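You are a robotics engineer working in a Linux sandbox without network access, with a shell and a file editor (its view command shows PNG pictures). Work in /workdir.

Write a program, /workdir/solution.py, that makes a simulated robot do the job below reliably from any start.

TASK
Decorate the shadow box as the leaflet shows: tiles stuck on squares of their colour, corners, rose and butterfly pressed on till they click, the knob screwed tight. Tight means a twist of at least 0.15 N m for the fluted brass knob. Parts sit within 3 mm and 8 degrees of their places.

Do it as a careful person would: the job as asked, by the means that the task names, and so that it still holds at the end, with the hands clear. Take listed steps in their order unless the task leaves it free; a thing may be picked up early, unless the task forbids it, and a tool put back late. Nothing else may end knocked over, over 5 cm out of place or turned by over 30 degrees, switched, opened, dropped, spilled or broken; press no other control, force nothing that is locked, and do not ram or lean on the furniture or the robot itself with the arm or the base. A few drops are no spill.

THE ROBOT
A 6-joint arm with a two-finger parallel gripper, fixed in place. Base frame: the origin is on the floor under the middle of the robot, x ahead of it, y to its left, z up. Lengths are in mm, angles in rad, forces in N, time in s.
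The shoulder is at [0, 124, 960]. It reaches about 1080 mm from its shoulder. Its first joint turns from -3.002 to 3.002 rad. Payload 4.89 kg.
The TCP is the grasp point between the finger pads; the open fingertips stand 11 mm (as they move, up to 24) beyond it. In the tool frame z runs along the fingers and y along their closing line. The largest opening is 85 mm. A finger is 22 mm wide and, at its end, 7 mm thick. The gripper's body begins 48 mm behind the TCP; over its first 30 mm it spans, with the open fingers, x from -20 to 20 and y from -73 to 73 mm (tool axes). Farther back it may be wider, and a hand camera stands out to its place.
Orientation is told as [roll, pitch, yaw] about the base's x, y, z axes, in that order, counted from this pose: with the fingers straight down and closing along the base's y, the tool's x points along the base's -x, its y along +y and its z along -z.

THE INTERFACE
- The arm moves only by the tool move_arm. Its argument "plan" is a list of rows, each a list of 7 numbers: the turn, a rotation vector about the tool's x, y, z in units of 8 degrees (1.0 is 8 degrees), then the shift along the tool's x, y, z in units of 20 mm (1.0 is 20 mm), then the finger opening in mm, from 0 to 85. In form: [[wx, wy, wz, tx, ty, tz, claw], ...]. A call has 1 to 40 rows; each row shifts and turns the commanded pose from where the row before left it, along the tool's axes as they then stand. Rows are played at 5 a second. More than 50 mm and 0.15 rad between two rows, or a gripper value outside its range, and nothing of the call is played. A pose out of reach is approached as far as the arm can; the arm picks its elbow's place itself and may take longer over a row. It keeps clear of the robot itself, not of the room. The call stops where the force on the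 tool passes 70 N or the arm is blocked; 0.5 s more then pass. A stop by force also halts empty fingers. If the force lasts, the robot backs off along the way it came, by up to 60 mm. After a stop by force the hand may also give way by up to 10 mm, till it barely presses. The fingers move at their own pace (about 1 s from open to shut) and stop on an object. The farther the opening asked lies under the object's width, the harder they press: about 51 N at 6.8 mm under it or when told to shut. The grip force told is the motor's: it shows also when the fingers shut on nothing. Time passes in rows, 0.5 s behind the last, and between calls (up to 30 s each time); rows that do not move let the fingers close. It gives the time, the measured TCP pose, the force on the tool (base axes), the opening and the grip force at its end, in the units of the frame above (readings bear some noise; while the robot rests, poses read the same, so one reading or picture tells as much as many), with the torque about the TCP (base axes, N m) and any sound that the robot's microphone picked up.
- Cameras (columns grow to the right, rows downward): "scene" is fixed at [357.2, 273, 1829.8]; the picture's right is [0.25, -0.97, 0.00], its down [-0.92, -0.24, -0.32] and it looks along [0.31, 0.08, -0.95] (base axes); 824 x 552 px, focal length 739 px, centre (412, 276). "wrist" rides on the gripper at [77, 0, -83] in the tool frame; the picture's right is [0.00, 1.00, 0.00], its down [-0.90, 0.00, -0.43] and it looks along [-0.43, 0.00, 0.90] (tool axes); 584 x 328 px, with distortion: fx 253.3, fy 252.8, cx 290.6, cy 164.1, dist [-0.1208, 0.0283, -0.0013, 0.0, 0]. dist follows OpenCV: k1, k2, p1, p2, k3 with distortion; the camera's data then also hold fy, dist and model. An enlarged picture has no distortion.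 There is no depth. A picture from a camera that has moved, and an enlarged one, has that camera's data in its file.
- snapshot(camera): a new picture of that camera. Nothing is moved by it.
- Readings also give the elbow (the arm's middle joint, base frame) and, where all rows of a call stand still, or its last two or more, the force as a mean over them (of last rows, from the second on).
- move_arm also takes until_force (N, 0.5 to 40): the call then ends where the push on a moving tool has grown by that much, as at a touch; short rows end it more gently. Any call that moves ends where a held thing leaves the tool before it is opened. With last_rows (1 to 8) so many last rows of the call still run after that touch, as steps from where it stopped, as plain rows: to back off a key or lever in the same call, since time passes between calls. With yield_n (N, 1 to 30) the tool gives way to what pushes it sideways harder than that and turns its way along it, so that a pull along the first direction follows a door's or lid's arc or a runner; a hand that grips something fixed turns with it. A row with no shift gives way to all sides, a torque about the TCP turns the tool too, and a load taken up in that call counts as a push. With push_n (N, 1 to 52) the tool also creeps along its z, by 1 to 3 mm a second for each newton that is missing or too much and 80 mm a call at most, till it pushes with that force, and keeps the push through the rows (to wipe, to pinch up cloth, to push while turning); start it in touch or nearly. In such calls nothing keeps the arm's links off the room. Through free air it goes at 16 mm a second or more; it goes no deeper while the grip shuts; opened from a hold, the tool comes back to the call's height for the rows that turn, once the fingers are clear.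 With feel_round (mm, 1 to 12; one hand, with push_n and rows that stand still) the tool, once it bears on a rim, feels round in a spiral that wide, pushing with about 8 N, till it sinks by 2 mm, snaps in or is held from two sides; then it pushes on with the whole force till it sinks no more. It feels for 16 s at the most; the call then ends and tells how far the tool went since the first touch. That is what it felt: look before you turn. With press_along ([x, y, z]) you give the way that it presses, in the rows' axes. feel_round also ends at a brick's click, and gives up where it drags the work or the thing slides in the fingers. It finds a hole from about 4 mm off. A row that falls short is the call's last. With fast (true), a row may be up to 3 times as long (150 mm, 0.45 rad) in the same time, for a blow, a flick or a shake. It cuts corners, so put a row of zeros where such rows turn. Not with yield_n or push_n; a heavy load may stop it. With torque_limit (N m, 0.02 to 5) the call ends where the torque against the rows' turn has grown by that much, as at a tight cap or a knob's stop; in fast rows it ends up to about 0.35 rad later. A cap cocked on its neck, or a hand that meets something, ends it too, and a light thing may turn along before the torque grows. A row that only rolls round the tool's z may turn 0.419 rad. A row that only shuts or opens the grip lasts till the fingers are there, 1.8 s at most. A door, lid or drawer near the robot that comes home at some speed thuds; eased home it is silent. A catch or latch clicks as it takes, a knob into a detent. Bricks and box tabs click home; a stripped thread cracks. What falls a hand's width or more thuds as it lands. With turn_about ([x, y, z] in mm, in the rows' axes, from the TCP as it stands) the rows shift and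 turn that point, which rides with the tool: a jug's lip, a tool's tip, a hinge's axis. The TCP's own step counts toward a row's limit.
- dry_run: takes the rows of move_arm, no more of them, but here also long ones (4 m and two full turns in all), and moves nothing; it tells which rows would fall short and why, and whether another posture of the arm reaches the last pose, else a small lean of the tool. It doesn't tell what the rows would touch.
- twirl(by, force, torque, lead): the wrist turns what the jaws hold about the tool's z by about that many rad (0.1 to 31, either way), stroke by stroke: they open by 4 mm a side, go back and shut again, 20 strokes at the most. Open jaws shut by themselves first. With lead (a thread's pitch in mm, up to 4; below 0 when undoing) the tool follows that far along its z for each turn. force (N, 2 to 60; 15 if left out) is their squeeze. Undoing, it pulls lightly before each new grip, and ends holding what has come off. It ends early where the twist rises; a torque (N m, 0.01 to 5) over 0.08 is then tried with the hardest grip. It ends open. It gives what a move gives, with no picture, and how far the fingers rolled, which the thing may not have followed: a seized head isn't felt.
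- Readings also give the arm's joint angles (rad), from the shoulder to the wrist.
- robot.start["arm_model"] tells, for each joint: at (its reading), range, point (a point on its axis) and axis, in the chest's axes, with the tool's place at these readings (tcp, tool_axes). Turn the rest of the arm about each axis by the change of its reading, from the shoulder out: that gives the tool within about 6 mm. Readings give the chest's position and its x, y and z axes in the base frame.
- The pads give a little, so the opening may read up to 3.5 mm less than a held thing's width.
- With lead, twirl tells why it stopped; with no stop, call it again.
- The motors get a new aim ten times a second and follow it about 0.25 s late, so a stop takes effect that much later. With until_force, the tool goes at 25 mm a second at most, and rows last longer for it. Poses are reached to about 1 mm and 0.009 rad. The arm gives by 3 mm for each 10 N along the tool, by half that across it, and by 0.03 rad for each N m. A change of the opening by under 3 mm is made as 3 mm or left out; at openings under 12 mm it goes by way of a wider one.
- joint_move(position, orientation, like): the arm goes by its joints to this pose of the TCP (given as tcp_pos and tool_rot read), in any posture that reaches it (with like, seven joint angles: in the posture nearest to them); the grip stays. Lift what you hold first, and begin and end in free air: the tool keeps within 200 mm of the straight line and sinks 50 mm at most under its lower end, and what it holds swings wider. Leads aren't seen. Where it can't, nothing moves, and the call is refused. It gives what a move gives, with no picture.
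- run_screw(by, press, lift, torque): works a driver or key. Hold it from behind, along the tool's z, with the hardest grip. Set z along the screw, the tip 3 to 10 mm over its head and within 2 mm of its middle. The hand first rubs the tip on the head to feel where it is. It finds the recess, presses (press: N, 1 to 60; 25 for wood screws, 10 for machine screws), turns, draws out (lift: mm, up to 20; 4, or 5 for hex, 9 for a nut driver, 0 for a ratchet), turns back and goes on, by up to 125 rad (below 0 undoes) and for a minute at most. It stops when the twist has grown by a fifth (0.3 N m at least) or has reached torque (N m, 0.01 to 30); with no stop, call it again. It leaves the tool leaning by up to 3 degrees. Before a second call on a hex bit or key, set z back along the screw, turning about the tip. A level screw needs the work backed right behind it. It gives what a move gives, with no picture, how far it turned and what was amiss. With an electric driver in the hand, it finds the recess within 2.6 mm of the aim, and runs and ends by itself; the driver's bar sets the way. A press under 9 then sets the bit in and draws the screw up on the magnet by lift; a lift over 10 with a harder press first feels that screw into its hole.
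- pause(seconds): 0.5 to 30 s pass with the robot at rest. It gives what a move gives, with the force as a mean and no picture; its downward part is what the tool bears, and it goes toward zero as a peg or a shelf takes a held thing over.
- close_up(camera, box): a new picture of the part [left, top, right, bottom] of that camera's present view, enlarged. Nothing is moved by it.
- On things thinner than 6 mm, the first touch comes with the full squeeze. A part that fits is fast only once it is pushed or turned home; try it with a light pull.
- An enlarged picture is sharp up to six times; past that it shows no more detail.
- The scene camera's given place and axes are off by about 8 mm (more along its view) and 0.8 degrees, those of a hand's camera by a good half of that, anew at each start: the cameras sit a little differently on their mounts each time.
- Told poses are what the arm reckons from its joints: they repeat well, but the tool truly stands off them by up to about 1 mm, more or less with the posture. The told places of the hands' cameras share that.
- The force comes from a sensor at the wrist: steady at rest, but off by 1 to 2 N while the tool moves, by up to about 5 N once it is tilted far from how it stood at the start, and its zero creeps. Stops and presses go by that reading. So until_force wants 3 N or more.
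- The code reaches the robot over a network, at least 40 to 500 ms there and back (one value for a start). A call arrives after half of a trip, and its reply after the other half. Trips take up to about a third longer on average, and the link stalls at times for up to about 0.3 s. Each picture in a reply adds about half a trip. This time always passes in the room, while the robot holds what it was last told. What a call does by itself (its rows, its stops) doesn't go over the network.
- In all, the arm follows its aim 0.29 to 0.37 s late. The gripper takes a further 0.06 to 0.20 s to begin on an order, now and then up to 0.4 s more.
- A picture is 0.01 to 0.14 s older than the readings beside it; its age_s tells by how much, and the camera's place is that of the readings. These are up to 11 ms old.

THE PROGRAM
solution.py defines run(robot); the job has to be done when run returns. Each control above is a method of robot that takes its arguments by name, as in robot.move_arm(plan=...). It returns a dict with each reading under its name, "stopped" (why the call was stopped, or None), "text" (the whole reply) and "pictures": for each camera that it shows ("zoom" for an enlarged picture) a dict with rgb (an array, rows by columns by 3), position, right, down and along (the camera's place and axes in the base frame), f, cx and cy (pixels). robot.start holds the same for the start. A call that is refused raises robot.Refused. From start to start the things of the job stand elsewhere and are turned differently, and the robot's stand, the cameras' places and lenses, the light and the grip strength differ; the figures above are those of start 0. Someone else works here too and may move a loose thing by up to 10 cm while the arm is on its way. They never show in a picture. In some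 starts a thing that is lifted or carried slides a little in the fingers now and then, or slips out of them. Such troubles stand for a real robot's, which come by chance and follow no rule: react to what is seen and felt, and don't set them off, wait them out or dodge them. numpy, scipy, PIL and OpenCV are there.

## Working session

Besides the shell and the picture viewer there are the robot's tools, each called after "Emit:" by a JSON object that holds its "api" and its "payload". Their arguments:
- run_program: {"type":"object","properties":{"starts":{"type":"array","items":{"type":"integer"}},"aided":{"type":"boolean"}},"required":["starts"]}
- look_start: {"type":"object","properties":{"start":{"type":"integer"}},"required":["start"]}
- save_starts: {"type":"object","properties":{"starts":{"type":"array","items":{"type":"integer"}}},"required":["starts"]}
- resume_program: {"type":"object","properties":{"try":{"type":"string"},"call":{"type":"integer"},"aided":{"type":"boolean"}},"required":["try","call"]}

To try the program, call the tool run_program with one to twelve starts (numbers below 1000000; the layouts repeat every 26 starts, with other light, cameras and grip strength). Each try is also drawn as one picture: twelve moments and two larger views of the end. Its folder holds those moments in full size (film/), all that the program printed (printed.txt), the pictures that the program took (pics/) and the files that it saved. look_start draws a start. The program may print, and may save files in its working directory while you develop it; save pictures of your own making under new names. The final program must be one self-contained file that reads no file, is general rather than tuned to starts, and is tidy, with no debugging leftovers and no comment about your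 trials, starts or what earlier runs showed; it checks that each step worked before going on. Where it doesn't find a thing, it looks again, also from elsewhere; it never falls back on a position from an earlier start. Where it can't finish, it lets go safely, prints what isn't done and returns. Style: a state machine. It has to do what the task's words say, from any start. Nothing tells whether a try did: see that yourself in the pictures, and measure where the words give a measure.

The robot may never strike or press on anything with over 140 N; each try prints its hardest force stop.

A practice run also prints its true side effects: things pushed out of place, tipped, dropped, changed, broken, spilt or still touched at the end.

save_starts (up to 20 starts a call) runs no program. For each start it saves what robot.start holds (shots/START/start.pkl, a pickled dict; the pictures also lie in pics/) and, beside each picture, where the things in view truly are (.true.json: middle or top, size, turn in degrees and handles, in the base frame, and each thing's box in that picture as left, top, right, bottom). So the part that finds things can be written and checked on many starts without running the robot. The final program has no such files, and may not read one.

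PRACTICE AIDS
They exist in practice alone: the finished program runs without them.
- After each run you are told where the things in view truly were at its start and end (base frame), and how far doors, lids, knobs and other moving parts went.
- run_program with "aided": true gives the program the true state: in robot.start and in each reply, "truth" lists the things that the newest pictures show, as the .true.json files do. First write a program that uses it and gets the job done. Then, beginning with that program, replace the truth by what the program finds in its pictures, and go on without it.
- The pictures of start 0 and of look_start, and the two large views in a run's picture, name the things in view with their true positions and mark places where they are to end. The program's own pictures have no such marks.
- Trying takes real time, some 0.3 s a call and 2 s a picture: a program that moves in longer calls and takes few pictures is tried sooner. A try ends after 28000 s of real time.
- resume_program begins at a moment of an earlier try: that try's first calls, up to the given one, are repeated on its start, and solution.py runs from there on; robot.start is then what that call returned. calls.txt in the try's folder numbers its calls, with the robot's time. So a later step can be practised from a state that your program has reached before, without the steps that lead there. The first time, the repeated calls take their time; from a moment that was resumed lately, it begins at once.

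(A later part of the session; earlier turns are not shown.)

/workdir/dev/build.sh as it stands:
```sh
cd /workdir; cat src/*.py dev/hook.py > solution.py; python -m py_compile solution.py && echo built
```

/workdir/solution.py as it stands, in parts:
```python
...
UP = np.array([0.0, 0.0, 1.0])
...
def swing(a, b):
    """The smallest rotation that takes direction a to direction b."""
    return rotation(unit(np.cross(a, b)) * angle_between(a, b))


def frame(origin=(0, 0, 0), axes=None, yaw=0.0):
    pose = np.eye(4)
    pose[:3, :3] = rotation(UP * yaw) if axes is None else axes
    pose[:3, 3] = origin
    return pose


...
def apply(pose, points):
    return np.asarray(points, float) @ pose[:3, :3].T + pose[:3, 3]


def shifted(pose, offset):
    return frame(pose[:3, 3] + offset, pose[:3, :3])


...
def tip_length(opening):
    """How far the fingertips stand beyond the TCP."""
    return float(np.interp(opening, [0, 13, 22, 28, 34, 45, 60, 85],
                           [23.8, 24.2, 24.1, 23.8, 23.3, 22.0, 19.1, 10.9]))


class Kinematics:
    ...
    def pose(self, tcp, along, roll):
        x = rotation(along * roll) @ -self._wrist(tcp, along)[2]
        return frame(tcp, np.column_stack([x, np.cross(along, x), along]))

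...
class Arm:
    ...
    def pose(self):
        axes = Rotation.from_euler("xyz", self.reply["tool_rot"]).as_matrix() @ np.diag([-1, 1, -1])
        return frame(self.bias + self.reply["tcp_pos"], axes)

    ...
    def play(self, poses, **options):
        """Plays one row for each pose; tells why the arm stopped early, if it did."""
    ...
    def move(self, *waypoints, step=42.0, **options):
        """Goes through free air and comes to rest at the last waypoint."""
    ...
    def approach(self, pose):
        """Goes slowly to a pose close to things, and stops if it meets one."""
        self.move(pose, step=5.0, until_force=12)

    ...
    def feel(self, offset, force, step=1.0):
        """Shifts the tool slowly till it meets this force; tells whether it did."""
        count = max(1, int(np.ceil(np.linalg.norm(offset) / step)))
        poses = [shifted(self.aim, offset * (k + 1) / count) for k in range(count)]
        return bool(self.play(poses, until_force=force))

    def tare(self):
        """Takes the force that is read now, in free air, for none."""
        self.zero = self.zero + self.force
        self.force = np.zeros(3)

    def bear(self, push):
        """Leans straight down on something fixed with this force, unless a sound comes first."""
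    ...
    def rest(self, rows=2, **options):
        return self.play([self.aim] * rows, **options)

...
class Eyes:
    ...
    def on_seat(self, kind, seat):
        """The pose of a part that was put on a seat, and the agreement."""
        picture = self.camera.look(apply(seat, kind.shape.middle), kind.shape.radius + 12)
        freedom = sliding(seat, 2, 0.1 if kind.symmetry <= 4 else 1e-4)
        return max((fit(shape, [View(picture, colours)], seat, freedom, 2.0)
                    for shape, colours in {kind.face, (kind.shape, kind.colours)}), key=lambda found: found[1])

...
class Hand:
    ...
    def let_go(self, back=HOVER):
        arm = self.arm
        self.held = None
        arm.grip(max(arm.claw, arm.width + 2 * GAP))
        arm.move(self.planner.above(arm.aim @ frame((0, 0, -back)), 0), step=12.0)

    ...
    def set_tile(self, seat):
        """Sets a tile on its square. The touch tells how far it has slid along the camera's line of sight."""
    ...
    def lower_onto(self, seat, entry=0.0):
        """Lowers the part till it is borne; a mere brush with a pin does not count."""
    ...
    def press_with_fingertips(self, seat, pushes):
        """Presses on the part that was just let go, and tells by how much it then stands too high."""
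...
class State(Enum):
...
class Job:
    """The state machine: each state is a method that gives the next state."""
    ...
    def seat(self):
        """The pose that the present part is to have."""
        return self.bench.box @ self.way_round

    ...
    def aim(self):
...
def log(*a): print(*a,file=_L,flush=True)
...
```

```bash
cd /workdir; cat src/80_eyes.py
```

```text
# ---------------------------------------------------------------- looking

AGREES = 0.62


class Eyes:
    """Takes the hand camera to things and measures them."""

    # Roll, lean outward and sideways, and place across the picture of each view of the dots.
    DOT_VIEWS = ((0, 0, 0, 0.35), (0, 0.4, 0, -0.3), (-1.5, 0, 0.3, 0), (0, -0.3, 0, 0), (1.5, 0, -0.3, 0),
                 (2.7, 0.2, 0, 0))

    def __init__(self, robot, arm, bench, planner):
        self.robot = robot
        self.arm = arm
        self.bench = bench
        self.planner = planner
        self.camera = HandCamera(robot, arm)

    def look_from(self, tool, point, radius):
        self.arm.move(*self.planner.route(tool))
        picture = self.camera.look(point, radius)
        if self.bench.places:
            picture.hide(apply(self.bench.desk, (LEAFLET[:, :, None] + ball(6)).reshape(-1, 3)))
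        return picture

    def find_box(self):
        """Finds the box and the boards roughly, with the fixed camera."""
        scene = Picture(self.robot.snapshot(camera="scene")["pictures"]["scene"])
        base = self.arm.kinematics.base
        plane = frame((base[0] + 450, base[1], USUAL_TABLE_HEIGHT + BOX_HEIGHT))
        score, box = find_frame(scene, plane, 900, np.radians(np.arange(0, 90, 5)))
        if score < 0.4:
            raise Setback("the box is not in sight")
        away = box[:3, 3] - base
        plane = frame(box[:3, 3] - (BOX_HEIGHT - BOARD_HEIGHT) * UP, yaw=np.arctan2(away[1], away[0]))
        boards = find_boards(scene, plane, 560, 4.0, np.radians(np.arange(-80, 80, 2)))[1]
        self.bench.box, self.bench.desk = box, shifted(boards, -BOARD_HEIGHT * UP)

    def study_box(self):
        """Measures the box and the hand camera's seat, and reads the colours of the squares."""
        kinematics, camera, centre = self.arm.kinematics, self.camera, self.bench.box[:3, 3]
        camera.correction, camera.white = np.eye(4), np.ones(3)
        terrain, hand = self.bench.fixed(), (hand_points(self.arm.claw)[0], 30.0)
        outward, views = kinematics.outward(centre), []
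        for roll, lean, sideways, side in self.DOT_VIEWS:
            for more in np.arange(0, 0.6, 0.05):
                along = unit(np.tan(lean + more) * outward + np.tan(sideways) * np.cross(UP, outward) - UP)
                tool = kinematics.pose(centre + 200 * UP, along, roll)
                tool = shifted(tool, centre - apply(tool @ MOUNT, 295 * unit((side, -0.2, 1))))
                if self.planner.free(tool, terrain, hand):
                    picture = self.look_from(tool, centre, 145)
                    views.append((picture, find_dots(picture, centre)))
                    break
        views = [view for view in views if view[1]]
        colours = {number: colour for _, dots in views for number, _, colour in dots}
        if len(views) < 4 or len(colours) < len(SQUARES):
            raise Setback("the box's squares do not show")
        correction, box, error = calibrate(views, centre[2])
        if error > 0.8:
            raise Setback("the views of the box disagree")
        blank = apply(box, grid([-118, -90, 90, 118], [-90, 90], [0]))
        tints = np.vstack([sample(blur(p.rgb, 2), p.project(blank)[None])[0] for p, _ in views])
        camera.correction, camera.white = correction, np.median(tints / (tints[:, 1:2] + 1e-3), axis=0)
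        self.bench.box = box
        self.bench.desk[2, 3] = box[2, 3] - BOX_HEIGHT
        return [colours[number] for number in range(len(SQUARES))]

    def square_on(self, point):
        """The roll at which the picture's long side lies along the table."""
        return -float(np.arcsin(self.arm.kinematics.outward(point) @ -self.bench.desk[:3, 1]))

    def study_boards(self):
        """Measures where the two boards lie, and with them the table."""
        desk, middles = self.bench.desk, []
        for side in (1, -1):
            plane = desk @ frame((0, side * BOARD_APART, BOARD_HEIGHT))
            tool, = self.planner.vantages(plane[:3, 3], 460, roll=self.square_on(plane[:3, 3]))
            picture = self.look_from(tool, plane[:3, 3], 200)
            board = find_boards(picture, plane, 240, 1.5, np.radians(np.arange(-8, 8.1, 0.5)), sides=(0,))[1]
            middles.append(board[:3, 3])
        across = middles[0] - middles[1]
        if abs(np.linalg.norm(across) - 2 * BOARD_APART) > 15:
            raise Setback("the boards do not show")
        self.bench.desk = frame(np.mean(middles, 0) - BOARD_HEIGHT * UP, yaw=np.arctan2(-across[0], across[1]))

    def survey(self, point, turn=0.0, lost=()):
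        """Renews what is known of the loose things round a point; lost kinds are looked for on the box, too."""
        bench = self.bench
        point = np.r_[point[:2], bench.desk[2, 3] + BOARD_HEIGHT / 2]
        tool, = self.planner.vantages(point + BOX_HEIGHT * UP, 380, roll=self.square_on(point) + turn)
        picture = self.look_from(tool, point, 150)
        for place in bench.places:
            if place.done:
                picture.hide(apply(bench.box @ place.seat, (place.kind.shape.corners[:, None] + ball(3)).reshape(-1, 3)))

        def in_view(pose, kind):
            return picture.clear(picture.project(apply(pose, kind.shape.widest))).mean() > 0.85

        found = []
        for kind in lost:
            for score, pose in search(picture, kind, bench.box[:3, 3], 190, 1.5, 2, colour=-1):
                if score > 0.45 and bench.over_box(pose[:3, 3]) and in_view(pose, kind):
                    found.append(Part(kind, pose, min(score, 1) + 0.3))
        picture.hide(apply(bench.box, prism(rectangle(BOX_HALF + 2), -BOX_HEIGHT, 0).reshape(-1, 3)))
        self.note_heaps(picture, point)
        for kind in KINDS:
            for score, pose in search(picture, kind, point, 330, 1.5, 7):
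                if score > 0.42 and bench.on_table(pose[:3, 3], 8) and in_view(pose, kind):
                    found.append(Part(kind, pose, score))
        found += [part for part in bench.loose if not in_view(part.pose, part.kind)
                  and not bench.over_box(part.pose[:3, 3])]
        bench.loose = []
        for part in sorted(found, key=lambda part: -part.score):
            if all(np.linalg.norm((apply(other.pose, other.kind.shape.points * 0.6) - part.pose[:3, 3])[:, :2],
                                  axis=1).min() > 12 for other in bench.loose):
                bench.loose.append(part)

    def note_heaps(self, picture, point):
        """A yellow patch far wider than the brass parts is the cloth: no part, and not to be touched."""
        cell, half = 3.0, 330
        plane = frame(point + 15 * UP)
        yellow = np.uint8(picture.plan_view(colour_score(picture, "brass"), plane, half, cell) > 0.4)
        labels = ndimage.label(yellow)[0]
        for label in np.unique(labels[ndimage.distance_transform_edt(yellow) * cell > 24]):
            body = ndimage.binary_opening(labels == label, np.ones((14, 14)))
            body = ndimage.binary_dilation(body, iterations=8, mask=labels == label)
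            if body.any():
                outline = cv2.convexHull(np.int32(np.argwhere(body)))[:, 0] * cell - half
                picture.hide(apply(plane, raised(outline, 0)))
                self.bench.heaps.append(apply(plane, raised(outline, HEAP_HEIGHT - 20)))

    def locate(self, part, turn=0.0):
        """Measures how a loose part lies, from two sides."""
        kind = part.kind
        point = apply(part.pose, kind.shape.middle)
        tools = self.planner.vantages(point, 205 + kind.shape.radius, (-0.5, 0.5), turn)
        tools.sort(key=lambda tool: np.linalg.norm(tool[:3, 3] - self.arm.aim[:3, 3]))
        views = [View(self.look_from(tool, point, kind.shape.radius + 20), kind.face[1]) for tool in tools]
        pose, agreement = resting_pose(kind, views, part.pose, self.bench.ground())
        if agreement < AGREES:
            raise Setback(f"no {kind.name} lies where one seemed to")
        part.pose = keyhole_forward(views, pose) if kind is TRIM else pose

    def view_of(self, shape, colours, pose, margin=12.0):
        return View(self.camera.look(apply(pose, shape.middle), shape.radius + margin), colours)

    def glance(self, shape, colours, pose, turns=True):
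        """Looks from where the hand is at a thing that may have slid a little: its pose and the agreement."""
        return fit(shape, [self.view_of(shape, colours, pose)], pose, sliding(pose, 2, 0.1 if turns else 1e-4), 2.0)

    def in_hand(self, kind, held):
        """How a part sits between the fingers, and how well the picture bears that out."""
        view = self.view_of(kind.shape, kind.colours, self.arm.pose @ held)
        tool = view.picture.tool
        pose = tool @ held
        axes = np.column_stack([np.cross(tool[:3, 1], pose[:3, 2]), tool[:3, 1], pose[:3, 2]])
        level = sliding(frame(axes=axes), 2, 0.1 if kind.symmetry == 1 else 1e-4) * [[1], [0.05], [1]]
        seen, agreement = fit(kind.shape, [view], pose, level, 2.0)
        sunk, better = fit(kind.shape, [view], pose, np.vstack([level, np.r_[4 * UP, 0, 0, 0]]), 2.5)
        if better > agreement + 0.06:
            seen, agreement = sunk, better
        return inverse(tool) @ seen, agreement

    def on_seat(self, kind, seat):
        """The pose of a part that was put on a seat, and the agreement."""
        picture = self.camera.look(apply(seat, kind.shape.middle), kind.shape.radius + 12)
        freedom = sliding(seat, 2, 0.1 if kind.symmetry <= 4 else 1e-4)
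        return max((fit(shape, [View(picture, colours)], seat, freedom, 2.0)
                    for shape, colours in {kind.face, (kind.shape, kind.colours)}), key=lambda found: found[1])

    def box_near(self, place):
        """The box's pose as it shows from here round a place, unless it has been moved."""
        box = self.bench.box
        view = View(self.camera.look(apply(box, place.seat[:3, 3]), 400), ("light",))
        box, agreement = fit(BOX_TOP, [view], box, sliding(box, 3, 0.02), 3.0)
        return box if agreement > 0.5 else None

    def box_by_mark(self, box, place):
        """The box's pose, made exact at a place by the pin or the printed dot there."""
        if place.kind is KNOB:
            return box
        mark = box @ place.seat @ frame(place.pin)
        seen, agreement = self.glance(DOT if place.kind.tile else PIN, ("dark",), mark, turns=False)
        return shifted(box, seen[:3, 3] - mark[:3, 3]) if agreement > 0.8 else box

    def find_box_again(self, load):
        """Finds the box after it has been moved."""
        box = self.bench.box
        tool, = self.planner.vantages(box[:3, 3], 440, roll=self.square_on(box[:3, 3]))
        self.arm.move(*self.planner.route(tool, load))
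        picture = self.camera.look(box[:3, 3], 400)
        rough = find_frame(picture, box, 300, np.radians(np.arange(-44, 45, 2)))[1]
        box, agreement = fit(BOX_TOP, [View(picture, ("light",))], rough, sliding(rough, 5, 0.03), 5.0)
        if agreement < 0.35:
            raise Setback("the box does not show")
        self.bench.box = box
```

```bash
cd /workdir; cat > dev/probe.py <<'EOF'

CAP=3000
_survey=Job.survey
def _s(j):
    r=_survey(j); b=j.bench
    b.places=[b.places[k] for k in (0,4,5,9)]
    return r
Job.survey=_s
TREAT=[6,15,30,10]; DONE=[]
def where(j,grip,guess):
    y=grip[:3,1]*[1,1,0]; k=j.part.kind
    seen,a=j.eyes.on_seat(k,shifted(j.seat,guess*y))
    return (seen[:3,3]-j.seat[:3,3])@y
def probe(j,grip,st,limit,tag,s):
    arm=j.arm; y=grip[:3,1]*[1,1,0]
    arm.claw=32; arm.move(shifted(grip,st['y']*y+20*UP),step=15) if arm.pose[2,3]>grip[2,3]+5 else None
    arm.move(shifted(grip,st['y']*y+1.0*UP),step=8); arm.rest(); arm.tare()
    gap=(arm.width-22)/2; y0=now=where(j,grip,st['y']); out=['y0 %.1f |'%y0]; base=arm.aim
    for d in np.arange(gap-0.5,gap+5,0.7):
        p=shifted(base,s*d*y); arm.play([p]*3)
        into=s*((arm.pose[:3,3]-grip[:3,3])@y-st['y'])-gap; f=-s*arm.force@y
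        now=where(j,grip,now); out.append('%.1f:%.1fN:%.1f'%(into,f,s*(now-y0)))
        if f>limit: break
    arm.play([base]*3); now=where(j,grip,now); st['y']+=now-y0
    log('PROBE',tag,' '.join(out),'| left %.1f'%(s*(now-y0)))
def tip(j,grip,st,f):
    arm=j.arm; arm.move(shifted(arm.aim,20*UP),step=10)
    j.hand.press_with_fingertips(shifted(j.seat,st['y']*grip[:3,1]*[1,1,0]),(f,))
def _f(j):
    h=j.hand; arm=j.arm; f=TREAT[len(DONE)%4]; DONE.append(f); h.set_tile(j.seat)
    grip=arm.pose; h.held=None; arm.grip(32); st={'y':0.0}
    probe(j,grip,st,1.5,'set',1)
    tip(j,grip,st,f); probe(j,grip,st,1.5,f'tip{f}',-1)
    probe(j,grip,st,55,'break',-1 if st['y']>0 else 1)
    tip(j,grip,st,f); probe(j,grip,st,55,f'retip{f}',-1 if st['y']>0 else 1)
    h.let_go(); arm.grip(70); j.place.done=True; j.effort=0
    return State.CHOOSE
Job.fasten=_f
def _score(job): pass
EOF
sh dev/build.sh; cat dev/probe.py >> solution.py; python -c "import solution"
```

```text
built
```

Emit:
{"api": "run_program", "payload": {"starts": [142,169,175], "aided": true}}

```text
start 142: the program ran to its end; ended at 910 s after 533 calls; force stops 0; side effects: none; picture: runs/031_start142/film.png
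truly, at the start (base frame, mm): gessoed shadow box middle [570.0, 409.0, 758.0], turned -7.0 degrees; teal pearl tile middle [611.0, 230.0, 739.0], turned -140.0 degrees; pink pearl tile middle [698.0, 232.0, 739.0], turned 12.0 degrees; teal pearl tile middle [653.0, 23.0, 743.0], turned 14.0 degrees; pink pearl tile middle [728.0, 64.0, 743.0], turned -18.0 degrees; teal pearl tile middle [611.0, 51.0, 743.0], turned 94.0 degrees; pink pearl tile middle [604.0, 118.0, 743.0], turned -117.0 degrees; teal pearl tile middle [464.0, 178.0, 743.0], turned -119.0 degrees; pink pearl tile middle [678.0, 162.0, 743.0], turned -69.0 degrees; teal pearl tile middle [705.0, 13.0, 740.0], turned -103.0 degrees; pink pearl tile middle [495.0, 34.0, 743.0], turned 162.0 degrees; filigree corner middle [617.0, 840.0, 736.0], turned -3.0 degrees; filigree corner middle [467.0, 725.0, 744.0], turned 170.0 degrees; filigree corner middle [454.0, 636.0, 746.0], turned -50.0 degrees; filigree corner middle [543.0, 663.0, 744.0], turned 180.0 degrees; brass keyhole trim middle [782.0, 743.0, 734.0], turned 141.0 degrees
truly, at the end (base frame, mm): gessoed shadow box middle [570.0, 410.0, 758.0], turned -7.0 degrees; teal pearl tile middle [611.0, 230.0, 739.0], turned -140.0 degrees; pink pearl tile middle [698.0, 232.0, 739.0], turned 12.0 degrees; teal pearl tile middle [653.0, 23.0, 743.0], turned 14.0 degrees; pink pearl tile middle [728.0, 64.0, 743.0], turned -18.0 degrees; teal pearl tile middle [475.0, 479.0, 770.0], turned 82.0 degrees; pink pearl tile middle [498.0, 314.0, 770.0], turned -97.0 degrees; teal pearl tile middle [460.0, 361.0, 770.0], turned -97.0 degrees; pink pearl tile middle [678.0, 162.0, 743.0], turned -69.0 degrees; teal pearl tile middle [705.0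, 13.0, 739.0], turned -103.0 degrees; pink pearl tile middle [618.0, 298.0, 770.0], turned 172.0 degrees; filigree corner middle [617.0, 840.0, 736.0], turned -3.0 degrees; filigree corner middle [467.0, 725.0, 744.0], turned 170.0 degrees; filigree corner middle [454.0, 636.0, 746.0], turned -50.0 degrees; filigree corner middle [543.0, 663.0, 744.0], turned 180.0 degrees; brass keyhole trim middle [782.0, 743.0, 734.0], turned 141.0 degrees
The box is decorated.

start 169: the program ran to its end; ended at 676 s after 532 calls; force stops 0; side effects: none; picture: runs/031_start169/film.png
truly, at the start (base frame, mm): gessoed shadow box middle [657.0, -82.0, 758.0], turned -2.0 degrees; teal pearl tile middle [720.0, -288.0, 743.0], turned -116.0 degrees; pink pearl tile middle [661.0, -323.0, 743.0], turned 152.0 degrees; teal pearl tile middle [822.0, -485.0, 740.0], turned -61.0 degrees; pink pearl tile middle [599.0, -444.0, 743.0], turned 5.0 degrees; teal pearl tile middle [808.0, -397.0, 743.0], turned 59.0 degrees; pink pearl tile middle [836.0, -353.0, 740.0], turned -71.0 degrees; teal pearl tile middle [792.0, -312.0, 743.0], turned -154.0 degrees; pink pearl tile middle [538.0, -413.0, 738.0], turned 170.0 degrees; teal pearl tile middle [716.0, -403.0, 743.0], turned 53.0 degrees; pink pearl tile middle [604.0, -383.0, 743.0], turned -30.0 degrees; filigree corner middle [552.0, 271.0, 746.0], turned -2.0 degrees; filigree corner middle [728.0, 324.0, 736.0], turned 96.0 degrees; filigree corner middle [627.0, 245.0, 744.0], turned 161.0 degrees; filigree corner middle [542.0, 146.0, 742.0], turned 26.0 degrees; brass keyhole trim middle [758.0, 130.0, 742.0], turned 40.0 degrees
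truly, at the end (base frame, mm): gessoed shadow box middle [657.0, -83.0, 758.0], turned -2.0 degrees; teal pearl tile middle [553.0, -142.0, 770.0], turned -92.0 degrees; pink pearl tile middle [593.0, -185.0, 770.0], turned 178.0 degrees; teal pearl tile middle [822.0, -485.0, 740.0], turned -62.0 degrees; pink pearl tile middle [713.0, -188.0, 770.0], turned 88.0 degrees; teal pearl tile middle [808.0, -396.0, 743.0], turned 59.0 degrees; pink pearl tile middle [836.0, -353.0, 740.0], turned -71.0 degrees; teal pearl tile middle [792.0, -311.0, 743.0], turned -154.0 degrees; pink pearl tile middle [538.0, -413.0, 738.0], turned 171.0 degrees; teal pearl tile middle [557.0, -17.0, 770.0], turned 88.0 degrees; pink pearl tile middle [604.0, -383.0, 743.0], turned -30.0 degrees; filigree corner middle [552.0, 271.0, 746.0], turned -2.0 degrees; filigree corner middle [728.0, 324.0, 736.0], turned 96.0 degrees; filigree corner middle [627.0, 245.0, 744.0], turned 161.0 degrees; filigree corner middle [542.0, 146.0, 742.0], turned 26.0 degrees; brass keyhole trim middle [758.0, 130.0, 742.0], turned 40.0 degrees
The box is decorated.

start 175: the program ran to its end; ended at 807 s after 521 calls; force stops 0; side effects: none; picture: runs/031_start175/film.png
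truly, at the start (base frame, mm): gessoed shadow box middle [515.0, 382.0, 758.0], turned -9.0 degrees; teal pearl tile middle [641.0, 195.0, 743.0], turned -86.0 degrees; pink pearl tile middle [384.0, 158.0, 734.0], turned 178.0 degrees; teal pearl tile middle [665.0, 58.0, 743.0], turned -101.0 degrees; pink pearl tile middle [424.0, 105.0, 743.0], turned 142.0 degrees; teal pearl tile middle [700.0, 140.0, 734.0], turned 124.0 degrees; pink pearl tile middle [538.0, 137.0, 743.0], turned -168.0 degrees; teal pearl tile middle [549.0, 200.0, 743.0], turned -60.0 degrees; pink pearl tile middle [467.0, 208.0, 743.0], turned 9.0 degrees; teal pearl tile middle [647.0, 127.0, 743.0], turned -27.0 degrees; pink pearl tile middle [548.0, 37.0, 743.0], turned 101.0 degrees; filigree corner middle [419.0, 718.0, 744.0], turned 60.0 degrees; filigree corner middle [395.0, 615.0, 744.0], turned 169.0 degrees; filigree corner middle [572.0, 738.0, 744.0], turned -40.0 degrees; filigree corner middle [487.0, 834.0, 736.0], turned 50.0 degrees; brass keyhole trim middle [645.0, 680.0, 742.0], turned -90.0 degrees
truly, at the end (base frame, mm): gessoed shadow box middle [486.0, 393.0, 758.0], turned -11.0 degrees; teal pearl tile middle [374.0, 357.0, 770.0], turned -101.0 degrees; pink pearl tile middle [384.0, 158.0, 734.0], turned 178.0 degrees; teal pearl tile middle [665.0, 58.0, 743.0], turned -101.0 degrees; pink pearl tile middle [525.0, 278.0, 770.0], turned 169.0 degrees; teal pearl tile middle [700.0, 140.0, 734.0], turned 124.0 degrees; pink pearl tile middle [408.0, 306.0, 770.0], turned 169.0 degrees; teal pearl tile middle [395.0, 472.0, 770.0], turned -11.0 degrees; pink pearl tile middle [467.0, 208.0, 743.0], turned 9.0 degrees; teal pearl tile middle [647.0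, 127.0, 743.0], turned -27.0 degrees; pink pearl tile middle [548.0, 37.0, 743.0], turned 101.0 degrees; filigree corner middle [419.0, 718.0, 744.0], turned 60.0 degrees; filigree corner middle [395.0, 615.0, 744.0], turned 169.0 degrees; filigree corner middle [572.0, 738.0, 744.0], turned -40.0 degrees; filigree corner middle [487.0, 834.0, 736.0], turned 50.0 degrees; brass keyhole trim middle [645.0, 680.0, 742.0], turned -90.0 degrees
The box is decorated.
```

```bash
cd /workdir; for d in runs/031*; do echo $d; grep 'PROBE\|!!\|heard' $d/log.txt | cut -c7-170; done
```

```text
runs/031_start142
set y0 -0.2 | -1.1:0.4N:1.2 -0.0:0.1N:1.2 -0.0:0.1N:1.2 1.0:0.2N:1.2 2.1:-0.1N:2.1 2.7:0.4N:2.7 2.7:0.8N:2.7 2.9:2.8N:2.6 | left 2.9
tip6 y0 2.8 | -0.7:0.1N:0.0 0.1:0.1N:-0.0 0.1:0.1N:-0.0 1.1:0.5N:0.8 2.3:0.3N:1.7 2.2:0.3N:1.7 3.0:-0.1N:4.0 4.0:-0.2N:4.0 | left 4.1
break y0 -0.9 | -0.8:0.6N:-0.5 0.3:0.3N:0.1 0.8:1.7N:0.5 0.8:2.1N:0.6 1.9:0.5N:1.9 2.9:0.2N:2.7 3.3:2.6N:2.7 3.4:3.5N:2.8 | left 2.8
retip6 y0 1.9 | -0.5:-0.0N:-0.0 0.6:0.7N:0.6 0.5:0.3N:0.6 1.4:0.2N:1.7 2.5:0.4N:3.2 2.5:0.3N:3.3 3.5:0.1N:3.5 4.5:0.2N:4.5 | left 4.6
set y0 -0.5 | -0.4:0.4N:1.6 0.8:0.7N:1.7 0.8:0.6N:1.7 1.6:0.5N:1.9 2.1:3.0N:2.3 | left 2.2
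tip15 y0 1.6 | -0.4:0.2N:0.3 0.5:0.4N:0.2 0.5:0.4N:0.2 1.4:0.3N:2.7 2.6:0.4N:2.8 2.6:0.4N:2.7 3.4:0.2N:2.9 4.6:0.5N:4.0 | left 4.0
break y0 -2.4 | 0.0:0.5N:0.4 -0.1:0.5N:0.4 0.5:2.4N:0.8 1.5:0.6N:3.7 2.3:0.5N:3.9 3.6:0.6N:4.1 3.5:0.6N:4.1 4.3:1.6N:4.7 | left 4.5
retip15 y0 2.3 | -0.4:-0.1N:0.3 0.4:0.1N:0.4 0.4:-0.0N:0.4 1.3:0.1N:1.3 2.4:0.6N:3.5 2.4:0.7N:3.4 3.3:0.2N:3.3 4.3:0.2N:4.4 | left 4.3
set y0 -0.1 | -0.9:0.0N:0.0 0.0:0.2N:1.3 1.1:0.8N:1.2 1.1:0.9N:1.2 2.3:1.0N:2.2 3.0:0.1N:3.1 3.0:0.1N:3.1 3.8:1.6N:3.8 | left 3.7
tip30 y0 3.6 | -0.8:0.1N:-0.1 0.3:0.6N:-0.1 1.1:0.2N:1.0 1.1:0.0N:1.0 2.5:-0.1N:2.1 3.4:0.0N:4.6 3.4:-0.0N:4.6 4.0:-0.1N:4.8 | left 4.4
break y0 -0.8 | -0.6:0.3N:-0.0 0.2:0.5N:2.1 0.3:0.4N:2.0 1.5:0.6N:1.9 2.0:1.9N:1.9 3.2:0.0N:3.5 4.2:0.2N:4.1 4.1:0.2N:4.1 | left 4.1
retip30 y0 3.6 | -0.6:0.2N:0.1 0.4:0.7N:0.9 1.4:0.7N:1.5 1.4:0.7N:1.4 2.4:0.5N:2.7 3.3:0.6N:4.8 3.2:0.7N:4.8 4.5:0.9N:4.9 | left 4.8
set y0 -0.7 | -0.6:0.3N:0.2 0.3:1.4N:0.2 0.4:3.3N:0.5 | left 0.1
tip10 y0 -0.4 | -0.4:0.1N:0.2 0.1:1.1N:0.4 0.1:1.6N:0.2 | left 0.1
break y0 -0.5 | -1.1:0.1N:0.4 -0.0:0.5N:0.5 -0.0:0.6N:0.5 1.2:0.2N:1.0 2.2:0.2N:2.3 3.0:0.4N:3.1 3.0:0.6N:3.1 4.0:-0.0N:3.8 | left 4.4
retip10 y0 -4.5 | -0.5:0.1N:-0.1 0.5:0.0N:0.4 0.5:-0.0N:0.7 1.4:0.2N:1.0 1.6:2.3N:0.9 1.7:3.0N:1.0 2.4:4.5N:1.6 2.9:4.8N:2.0 | left 2.1
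runs/031_start169
set y0 0.6 | -1.3:0.3N:0.5 -0.8:0.2N:0.7 -0.2:0.7N:0.9 1.4:0.4N:1.6 1.3:0.3N:1.6 2.4:0.5N:2.9 2.4:0.5N:2.9 3.7:0.3N:3.8 | left 3.8
tip6 y0 4.6 | -0.5:-0.1N:0.4 0.1:0.2N:0.3 0.4:2.5N:0.2 | left 0.1
break y0 4.5 | -1.1:0.2N:-0.0 -0.1:1.0N:0.2 -0.1:1.2N:0.2 0.3:3.8N:0.2 0.4:4.3N:0.2 1.3:5.4N:1.0 1.3:5.5N:1.1 2.6:5.4N:2.2 | left 2.0
retip6 y0 2.5 | -0.1:0.6N:0.1 -0.1:0.7N:0.2 0.2:3.1N:0.1 0.2:3.4N:0.1 2.5:0.9N:2.8 3.2:0.4N:3.3 3.8:0.6N:5.3 3.8:0.7N:5.6 | left 3.5
set y0 0.9 | -0.5:-0.0N:0.0 -0.5:0.1N:0.0 0.4:1.7N:0.1 | left -0.4
tip15 y0 0.4 | -0.6:0.3N:-0.1 0.4:0.9N:1.6 0.3:0.1N:1.7 1.5:1.1N:1.6 1.5:1.4N:1.6 1.8:3.9N:1.5 | left 1.7
break y0 -1.3 | -0.2:0.0N:0.1 -0.3:0.1N:0.1 1.3:0.4N:0.7 1.8:0.7N:2.3 1.9:1.0N:2.3 3.4:0.3N:2.5 3.4:0.3N:2.5 4.6:0.3N:3.9 | left 3.8
retip15 y0 2.8 | -1.2:-0.1N:0.2 0.3:0.5N:1.0 0.2:-0.2N:1.1 0.9:-0.0N:2.1 2.4:0.7N:4.1 2.3:0.1N:4.2 3.5:0.1N:4.6 3.5:0.2N:4.6 | left 4.5
set y0 -0.3 | -0.4:0.0N:-0.1 0.6:0.0N:0.1 1.0:0.1N:1.0 1.7:0.2N:1.5 2.8:0.2N:2.9 2.9:0.2N:2.9 4.2:0.3N:3.9 4.2:0.0N:4.0 | left 4.4
tip30 y0 3.6 | -0.4:0.0N:-0.6 -0.4:0.1N:-0.7 0.3:0.4N:-0.4 1.7:0.6N:1.2 1.6:0.5N:1.2 3.2:0.5N:2.5 3.1:0.5N:2.5 4.5:0.8N:4.6 | left 4.2
break y0 -0.4 | -1.3:0.1N:0.7 0.3:0.3N:0.9 0.3:0.3N:0.6 0.7:3.3N:0.9 0.7:3.5N:0.8 3.1:0.5N:2.4 3.5:0.4N:2.9 3.8:2.5N:2.9 | left 3.0
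retip30 y0 -3.4 | -0.3:0.9N:-0.1 -0.3:0.7N:-0.2 1.1:0.0N:1.4 1.8:0.6N:2.0 2.5:0.8N:2.8 3.1:0.3N:3.6 3.1:0.2N:3.7 4.5:0.4N:5.1 | left 5.2
set y0 1.0 | -1.4:0.0N:-0.0 -0.8:0.1N:0.1 0.1:0.4N:0.3 1.0:0.5N:1.4 1.0:0.4N:1.4 2.5:0.3N:2.4 2.5:0.3N:2.4 4.0:0.3N:3.8 | left 4.2
tip10 y0 5.0 | -0.6:0.3N:-0.2 0.4:1.2N:-0.0 0.5:0.9N:-0.0 0.8:3.9N:-0.3 | left -0.1
break y0 5.0 | -0.5:0.3N:-0.1 0.1:0.3N:0.0 0.6:1.4N:-0.1 2.1:1.3N:1.5 2.0:0.4N:1.6 3.5:0.2N:2.9 3.5:0.2N:3.0 4.5:1.0N:4.0 | left 4.1
retip10 y0 0.9 | -1.0:-0.2N:0.0 -0.2:-0.1N:-0.2 0.6:0.0N:1.2 1.2:-0.0N:1.0 1.9:-0.0N:1.6 2.8:-0.1N:2.4 2.8:-0.1N:2.4 4.0:0.6N:3.5 | left 3.9
runs/031_start175
set y0 0.5 | -0.6:0.1N:0.4 0.2:0.6N:0.5 0.2:0.5N:0.5 1.6:0.7N:1.5 1.6:0.6N:1.5 2.0:3.5N:1.7 | left 1.4
tip6 y0 2.0 | -1.2:0.2N:-0.0 -0.1:0.6N:0.1 -0.0:0.6N:0.1 1.4:0.1N:1.0 2.1:0.1N:2.4 2.5:0.8N:3.4 3.8:0.8N:3.8 3.8:0.8N:3.6 | left 3.9
break y0 -1.8 | 0.1:-0.4N:0.1 -0.0:-0.3N:0.1 0.7:2.1N:-0.3 0.7:2.3N:-0.3 1.9:-0.3N:2.7 3.3:-0.3N:3.1 3.3:-0.3N:3.2 4.6:0.9N:4.1 | left 4.1
retip6 y0 2.4 | -0.6:0.5N:-0.1 1.2:0.2N:1.1 1.1:-0.0N:1.2 2.3:0.4N:2.4 2.4:0.3N:3.7 3.3:0.8N:3.9 3.8:0.6N:3.9 4.4:0.1N:4.5 | left 4.9
set y0 1.0 | -0.9:0.4N:0.1 -1.0:0.4N:0.1 0.6:0.1N:0.7 0.5:-0.0N:0.7 1.2:2.6N:0.9 | left 1.0
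tip15 y0 2.1 | -0.4:-0.2N:0.0 0.3:-0.1N:-0.1 0.6:1.3N:0.4 1.9:0.4N:1.8 1.8:0.4N:1.9 2.9:0.5N:3.5 3.3:0.7N:3.8 4.3:0.3N:3.9 | left 3.9
break y0 -1.7 | -1.0:0.4N:-0.2 0.0:0.5N:-0.0 0.0:0.4N:-0.0 0.5:3.4N:0.0 0.5:4.3N:-0.0 1.0:5.7N:0.1 2.0:6.7N:1.0 2.0:6.7N:1.0 | left 1.3
retip15 y0 -0.5 | -0.1:-0.1N:-0.3 0.3:1.6N:-0.2 0.4:2.2N:-0.2 1.8:0.2N:2.6 2.2:1.3N:2.6 3.2:-0.1N:3.3 3.2:-0.3N:3.3 4.8:-0.1N:4.5 | left 4.8
set y0 0.0 | -0.9:0.3N:0.1 0.8:0.6N:0.8 0.8:0.4N:0.8 1.2:2.3N:1.0 | left 1.0
tip30 y0 0.9 | 0.0:0.2N:0.0 -0.0:0.2N:-0.0 0.7:2.0N:0.0 | left 0.1
break y0 0.9 | -0.7:0.0N:-0.1 0.1:0.0N:-0.0 0.6:0.8N:-0.0 1.3:0.6N:2.2 2.1:0.7N:2.2 2.9:1.6N:2.6 3.5:0.5N:2.8 4.1:1.0N:3.5 | left 3.7
retip30 y0 -2.6 | -1.1:-0.7N:-0.2 -0.3:-0.5N:-0.1 0.3:-0.1N:0.3 1.1:0.1N:0.9 2.6:-0.3N:2.6 2.5:-0.4N:3.5 3.9:0.2N:4.1 3.9:0.3N:4.0 | left 4.2
set y0 0.8 | -1.0:0.1N:-0.1 -0.2:0.7N:-0.1 0.2:2.0N:-0.0 | left 0.2
tip10 y0 0.9 | -0.6:-0.7N:-0.2 0.0:-0.2N:-0.1 0.8:-0.1N:0.4 1.5:-0.4N:1.0 2.0:-0.6N:2.1 2.4:0.4N:2.3 3.2:-0.2N:3.1 4.5:-0.2N:4.4 | left 4.6
break y0 -3.6 | -0.2:0.1N:-0.3 -0.3:0.3N:-0.3 0.8:0.8N:0.7 0.9:1.2N:0.7 1.2:3.7N:0.7 1.3:4.2N:0.7 3.5:0.2N:3.5 3.5:0.1N:4.3 | left 3.6
retip10 y0 0.2 | -0.1:-0.1N:0.9 -0.1:-0.1N:0.9 1.5:0.6N:0.9 1.4:-0.2N:0.9 1.8:0.4N:1.3 2.1:3.4N:1.4 2.3:4.1N:1.5 4.7:0.3N:4.4 | left 4.4
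```

```bash
cd /workdir; cat > dev/probe.py <<'EOF'

CAP=3000
_survey=Job.survey
def _s(j):
    r=_survey(j); b=j.bench
    b.places=[b.places[k] for k in (0,4,9)]
    return r
Job.survey=_s
def pull(j,f):
    arm=j.arm; arm.bear(f); arm.rest(5); z=arm.pose[2,3]; p0=arm.pose[:3,3]; out=['%.1f |'%arm.force[2]]
    for k in range(40):
        p=shifted(arm.aim,(0.6 if arm.force[2]<8 else 1.5)*UP); arm.play([p]*3)
        out.append('%.1f(%.1f)'%(arm.force[2],np.linalg.norm(arm.force[:2])))
        if arm.pose[2,3]-z>1.5: break
    log('PROBE pull',f,' '.join(out))
def topdrag(j,y,f,s):
    arm=j.arm; k=j.part.kind
    arm.grip(70); a=j.eyes.on_seat(k,j.part.pose)[0]; arm.grip(0)
    axes=swing(arm.aim[:3,2],-UP)@arm.aim[:3,:3]; tool=frame(apply(a,(9+tip_length(0))*UP),axes)
    arm.approach(shifted(tool,10*UP)); arm.tare(); arm.feel(-17*UP,3,step=1); arm.bear(f); arm.rest(4); out=['%.1f |'%arm.force[2]]; p0=arm.pose[:3,3]
    for n in range(5):
        arm.play([shifted(arm.aim,0.7*s*y)]*3); out.append('%.1f:%.1f/%.1f'%(s*(arm.pose[:3,3]-p0)@y,-s*arm.force@y,arm.force[2]))
    arm.move(shifted(arm.aim,30*UP),step=10); arm.grip(70); b=j.eyes.on_seat(k,a)[0]; j.part.pose=b
    log('PROBE drag',f,' '.join(out),'moved %.1f'%(s*(b-a)[:3,3]@y))
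def _f(j):
    h=j.hand; arm=j.arm
    for f in (6,15,35,10):
        h.lower_onto(j.seat); pull(j,f)
    h.lower_onto(j.seat); y=arm.pose[:3,1]*[1,1,0]; h.let_go(30); j.part.pose=j.seat
    for f,s in ((2,1),(5,-1),(10,1),(25,-1)): topdrag(j,y,f,s)
    h.let_go(); arm.grip(70); j.place.done=True; j.effort=0
    return State.CHOOSE
Job.fasten=_f
def _score(job): pass
EOF
sh dev/build.sh; cat dev/probe.py >> solution.py; python -c "import solution"
```

```text
built
```

Emit:
{"api": "run_program", "payload": {"starts": [142,169], "aided": true}}

```text
start 142: the program ran to its end; ended at 1119 s after 565 calls; force stops 0; side effects: none; picture: runs/032_start142/film.png
truly, at the start (base frame, mm): gessoed shadow box middle [570.0, 409.0, 758.0], turned -7.0 degrees; teal pearl tile middle [611.0, 230.0, 739.0], turned -140.0 degrees; pink pearl tile middle [698.0, 232.0, 739.0], turned 12.0 degrees; teal pearl tile middle [653.0, 23.0, 743.0], turned 14.0 degrees; pink pearl tile middle [728.0, 64.0, 743.0], turned -18.0 degrees; teal pearl tile middle [611.0, 51.0, 743.0], turned 94.0 degrees; pink pearl tile middle [604.0, 118.0, 743.0], turned -117.0 degrees; teal pearl tile middle [464.0, 178.0, 743.0], turned -119.0 degrees; pink pearl tile middle [678.0, 162.0, 743.0], turned -69.0 degrees; teal pearl tile middle [705.0, 13.0, 740.0], turned -103.0 degrees; pink pearl tile middle [495.0, 34.0, 743.0], turned 162.0 degrees; filigree corner middle [617.0, 840.0, 736.0], turned -3.0 degrees; filigree corner middle [467.0, 725.0, 744.0], turned 170.0 degrees; filigree corner middle [454.0, 636.0, 746.0], turned -50.0 degrees; filigree corner middle [543.0, 663.0, 744.0], turned 180.0 degrees; brass keyhole trim middle [782.0, 743.0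, 734.0], turned 141.0 degrees
truly, at the end (base frame, mm): gessoed shadow box middle [570.0, 409.0, 758.0], turned -7.0 degrees; teal pearl tile middle [611.0, 230.0, 739.0], turned -141.0 degrees; pink pearl tile middle [698.0, 232.0, 738.0], turned 12.0 degrees; teal pearl tile middle [653.0, 23.0, 743.0], turned 14.0 degrees; pink pearl tile middle [728.0, 64.0, 743.0], turned -18.0 degrees; teal pearl tile middle [475.0, 481.0, 770.0], turned 83.0 degrees; pink pearl tile middle [617.0, 299.0, 770.0], turned -97.0 degrees; teal pearl tile middle [460.0, 363.0, 770.0], turned -96.0 degrees; pink pearl tile middle [678.0, 162.0, 743.0], turned -69.0 degrees; teal pearl tile middle [705.0, 12.0, 740.0], turned -102.0 degrees; pink pearl tile middle [495.0, 33.0, 743.0], turned 162.0 degrees; filigree corner middle [617.0, 840.0, 736.0], turned -3.0 degrees; filigree corner middle [467.0, 725.0, 744.0], turned 170.0 degrees; filigree corner middle [454.0, 636.0, 746.0], turned -50.0 degrees; filigree corner middle [543.0, 663.0, 744.0], turned 180.0 degrees; brass keyhole trim middle [782.0, 743.0, 734.0], turned 141.0 degrees
The box is decorated.

start 169: the program ran to its end; ended at 896 s after 563 calls; force stops 0; side effects: none; picture: runs/032_start169/film.png
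truly, at the start (base frame, mm): gessoed shadow box middle [657.0, -82.0, 758.0], turned -2.0 degrees; teal pearl tile middle [720.0, -288.0, 743.0], turned -116.0 degrees; pink pearl tile middle [661.0, -323.0, 743.0], turned 152.0 degrees; teal pearl tile middle [822.0, -485.0, 740.0], turned -61.0 degrees; pink pearl tile middle [599.0, -444.0, 743.0], turned 5.0 degrees; teal pearl tile middle [808.0, -397.0, 743.0], turned 59.0 degrees; pink pearl tile middle [836.0, -353.0, 740.0], turned -71.0 degrees; teal pearl tile middle [792.0, -312.0, 743.0], turned -154.0 degrees; pink pearl tile middle [538.0, -413.0, 738.0], turned 170.0 degrees; teal pearl tile middle [716.0, -403.0, 743.0], turned 53.0 degrees; pink pearl tile middle [604.0, -383.0, 743.0], turned -30.0 degrees; filigree corner middle [552.0, 271.0, 746.0], turned -2.0 degrees; filigree corner middle [728.0, 324.0, 736.0], turned 96.0 degrees; filigree corner middle [627.0, 245.0, 744.0], turned 161.0 degrees; filigree corner middle [542.0, 146.0, 742.0], turned 26.0 degrees; brass keyhole trim middle [758.0, 130.0, 742.0], turned 40.0 degrees
truly, at the end (base frame, mm): gessoed shadow box middle [657.0, -82.0, 758.0], turned -2.0 degrees; teal pearl tile middle [553.0, -137.0, 770.0], turned -92.0 degrees; pink pearl tile middle [661.0, -323.0, 743.0], turned 152.0 degrees; teal pearl tile middle [822.0, -485.0, 740.0], turned -62.0 degrees; pink pearl tile middle [715.0, -186.0, 770.0], turned 88.0 degrees; teal pearl tile middle [808.0, -397.0, 743.0], turned 59.0 degrees; pink pearl tile middle [836.0, -353.0, 740.0], turned -71.0 degrees; teal pearl tile middle [792.0, -312.0, 743.0], turned -154.0 degrees; pink pearl tile middle [538.0, -413.0, 738.0], turned 170.0 degrees; teal pearl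 tile middle [557.0, -18.0, 770.0], turned 88.0 degrees; pink pearl tile middle [604.0, -383.0, 743.0], turned -30.0 degrees; filigree corner middle [552.0, 271.0, 746.0], turned -2.0 degrees; filigree corner middle [728.0, 324.0, 736.0], turned 96.0 degrees; filigree corner middle [627.0, 245.0, 744.0], turned 161.0 degrees; filigree corner middle [542.0, 146.0, 742.0], turned 26.0 degrees; brass keyhole trim middle [758.0, 130.0, 742.0], turned 40.0 degrees
The box is decorated.
```

```bash
cd /workdir; for d in runs/032*; do echo $d; grep 'PROBE\|!!\|heard' $d/log.txt | cut -c7- | awk '{ if ($1=="pull" && NF>11) {printf "%s %s %s | ..", $1,$2,$3; for(i=NF-6;i<=NF;i++) printf " %s",$i; print ""} else print }'; done
```

```text
runs/032_start142
pull 6 5.2 | 2.9(0.7) 2.9(0.7) 0.3(0.4) -0.2(0.3) -0.2(0.3) -0.1(0.6)
pull 15 14.7 | .. 4.9(1.5) 3.0(0.4) 0.6(0.4) 0.4(0.4) 0.1(0.4) 0.1(0.3) -0.3(0.7)
pull 35 33.4 | .. 3.9(2.2) 2.4(1.8) 2.5(2.2) 0.2(0.2) -0.2(0.4) -0.1(0.4) -0.5(0.2)
pull 10 9.8 | .. 4.9(1.9) 3.1(0.3) 3.1(0.2) 0.6(0.3) 0.4(0.2) 0.0(0.2) -0.2(0.3)
drag 2 2.4 | 0.9:1.8/2.5 1.4:1.8/2.6 2.1:1.8/2.8 2.6:1.9/2.9 3.2:1.6/2.7 moved 0.1
drag 5 5.1 | 0.2:1.7/4.8 0.2:1.5/4.7 1.3:2.0/4.4 2.3:2.3/4.1 2.3:2.2/4.1 moved -0.0
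drag 10 10.3 | -0.0:1.3/10.2 0.2:4.3/11.0 0.2:4.3/11.0 0.5:6.1/11.1 0.7:6.0/11.0 moved -0.2
drag 25 22.9 | 0.1:-0.2/22.5 0.2:2.6/22.0 0.2:2.5/22.0 0.3:5.5/21.6 0.5:8.3/21.1 moved -0.1
pull 6 6.9 | .. 4.5(0.9) 2.6(0.1) 0.7(0.2) 0.1(0.4) -0.3(0.5) -0.3(0.5) -0.5(0.2)
pull 15 13.0 | .. 3.7(3.4) 1.8(2.7) 0.3(0.5) 0.1(0.3) 0.0(0.3) 0.0(0.3) -0.1(0.2)
pull 35 33.1 | .. 4.0(0.8) 2.4(1.6) 2.6(0.7) 0.1(0.4) -0.2(0.2) -0.4(0.2) -0.7(0.3)
pull 10 9.6 | .. 5.0(1.1) 3.3(0.5) 3.0(0.5) 0.6(0.2) 0.4(0.1) -0.0(0.2) -0.1(0.2)
drag 2 0.7 | 0.0:-0.2/0.6 1.1:-0.2/0.3 2.0:-0.1/0.1 2.0:-0.0/0.0 3.1:-0.2/-0.0 moved -0.5
drag 5 4.9 | 0.2:1.7/4.7 1.3:2.2/4.4 1.4:1.9/4.2 2.5:2.0/3.6 2.9:2.2/3.6 moved -0.0
drag 10 9.5 | 0.1:3.8/9.8 0.2:4.6/9.8 0.9:5.5/9.7 1.0:5.4/9.7 1.6:5.5/9.4 moved 0.6
drag 25 24.1 | 0.1:-0.2/23.9 0.1:-0.1/23.8 0.2:2.8/23.5 0.3:5.7/23.1 0.3:5.6/23.2 moved -0.0
pull 6 5.8 | 5.8(0.8) 3.7(0.3) 3.6(0.3) 1.2(0.5) 0.5(0.4) 0.5(0.3) 0.2(0.4)
pull 15 13.6 | .. 4.4(2.0) 2.1(2.4) 2.1(2.4) 0.1(0.5) -0.2(0.6) -0.2(0.7) -0.2(0.6)
pull 35 32.2 | .. 5.0(1.8) 2.9(2.4) 1.0(0.1) 0.7(0.1) 0.1(0.1) 0.2(0.1) -0.1(0.2)
pull 10 8.9 | .. 4.4(2.0) 2.2(2.6) 2.3(2.6) 0.3(0.3) 0.0(0.4) 0.0(0.4) -0.1(0.6)
drag 2 2.3 | 0.0:0.5/2.3 0.6:1.8/2.3 1.2:1.7/2.5 1.8:1.5/2.6 2.4:1.8/2.7 moved 0.4
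drag 5 4.8 | 0.1:1.4/4.5 1.3:1.9/4.2 1.4:1.7/4.2 2.0:2.1/4.1 3.3:2.4/4.1 moved 0.6
drag 10 9.1 | 0.0:2.4/9.1 0.1:5.0/9.5 0.7:5.9/9.4 0.8:5.7/9.4 1.7:6.2/9.3 moved 0.1
drag 25 22.4 | 0.1:-1.8/22.1 0.2:-0.1/21.8 0.2:1.3/21.7 0.3:4.6/21.2 0.4:4.4/21.2 moved 0.0
runs/032_start169
pull 6 4.8 | 4.8(1.3) 2.9(0.7) 1.0(0.3) 0.4(0.3) -0.1(0.2) -0.2(0.1) -0.2(0.2)
pull 15 15.6 | .. 4.0(1.5) 2.8(0.4) 2.9(0.4) 0.5(0.2) -0.0(0.0) -0.1(0.1) 0.0(0.1)
pull 35 31.8 | .. 3.5(3.3) 1.3(3.8) 1.3(3.8) 0.2(0.1) -0.1(0.1) -0.2(0.2) -0.2(0.2)
pull 10 8.2 | .. 3.8(1.1) 1.9(2.1) 1.8(2.1) 0.2(0.5) 0.0(0.3) 0.0(0.2) -0.1(0.3)
drag 2 2.7 | 0.0:0.2/2.7 1.2:1.8/2.7 1.2:1.8/2.7 2.3:1.9/2.5 3.5:1.8/2.6 moved 0.1
drag 5 4.9 | 0.1:2.0/4.9 0.6:3.0/5.1 1.2:2.8/4.9 2.7:2.2/4.6 2.8:2.7/4.5 moved 0.1
drag 10 8.6 | 0.1:0.3/8.2 0.2:2.3/8.1 0.2:2.4/8.1 0.9:4.7/7.7 1.4:4.4/7.8 moved 0.0
drag 25 23.6 | 0.1:4.5/24.0 0.1:4.7/24.1 0.2:6.6/23.9 0.2:8.3/24.5 0.3:10.2/24.4 moved -0.1
pull 6 5.3 | 2.9(0.6) 2.8(0.5) 0.1(0.4) 0.0(0.4) -0.3(0.4) -0.5(0.3)
pull 15 13.7 | .. 5.8(1.2) 3.2(0.6) 3.3(0.6) 0.6(0.1) 0.1(0.2) 0.0(0.2) -0.2(0.2)
pull 35 31.1 | .. 5.0(1.5) 5.0(1.6) 2.7(2.4) 0.8(0.2) 0.2(0.2) 0.0(0.1) 0.0(0.0)
pull 10 10.9 | .. 5.6(1.2) 3.2(0.5) 0.8(0.2) 0.3(0.2) 0.2(0.1) 0.2(0.1) 0.1(0.2)
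drag 2 2.9 | 0.0:0.2/2.9 1.2:1.7/3.0 2.1:1.8/3.1 2.2:1.6/3.1 3.4:1.7/3.0 moved 0.7
drag 5 5.1 | 0.0:0.1/5.1 0.5:2.5/5.4 1.0:3.0/5.5 1.5:3.1/5.3 2.8:2.9/4.8 moved 0.7
drag 10 10.3 | 0.0:-0.5/10.3 0.1:3.0/10.0 0.1:2.9/10.0 0.6:5.7/9.6 1.1:5.8/9.6 moved 0.2
drag 25 23.4 | 0.0:3.5/25.6 0.1:3.9/25.7 0.2:8.0/26.2 0.2:8.1/26.2 0.3:10.6/26.0 moved 0.2
pull 6 4.8 | 3.2(0.5) 0.6(0.2) 0.4(0.1) -0.0(0.1) -0.1(0.1)
pull 15 15.9 | .. 5.6(1.2) 3.1(0.6) 1.1(0.0) 0.4(0.1) 0.2(0.1) 0.3(0.1) 0.2(0.1)
pull 35 31.2 | .. 5.7(1.5) 3.4(1.0) 3.3(0.3) 0.7(0.2) 0.4(0.2) 0.0(0.2) -0.1(0.1)
pull 10 10.5 | .. 5.4(1.3) 3.0(0.8) 2.9(0.8) 0.3(0.5) 0.2(0.6) -0.0(0.4) -0.3(0.4)
drag 2 3.0 | 0.0:-0.3/2.9 1.0:1.6/2.9 1.0:1.5/2.9 2.0:1.8/3.0 3.1:1.8/3.2 moved 0.4
drag 5 5.4 | 0.0:0.6/5.4 0.6:3.1/5.8 1.4:3.1/5.6 2.0:3.3/5.7 2.7:3.1/5.3 moved 0.2
drag 10 10.3 | 0.0:-1.3/10.2 0.2:2.5/9.9 0.2:2.5/9.9 0.7:5.5/9.4 1.2:5.6/9.4 moved -0.1
drag 25 24.7 | -0.0:3.3/25.4 0.1:5.5/25.4 0.1:5.6/25.3 0.3:9.6/25.9 0.3:9.5/26.0 moved -0.1
```

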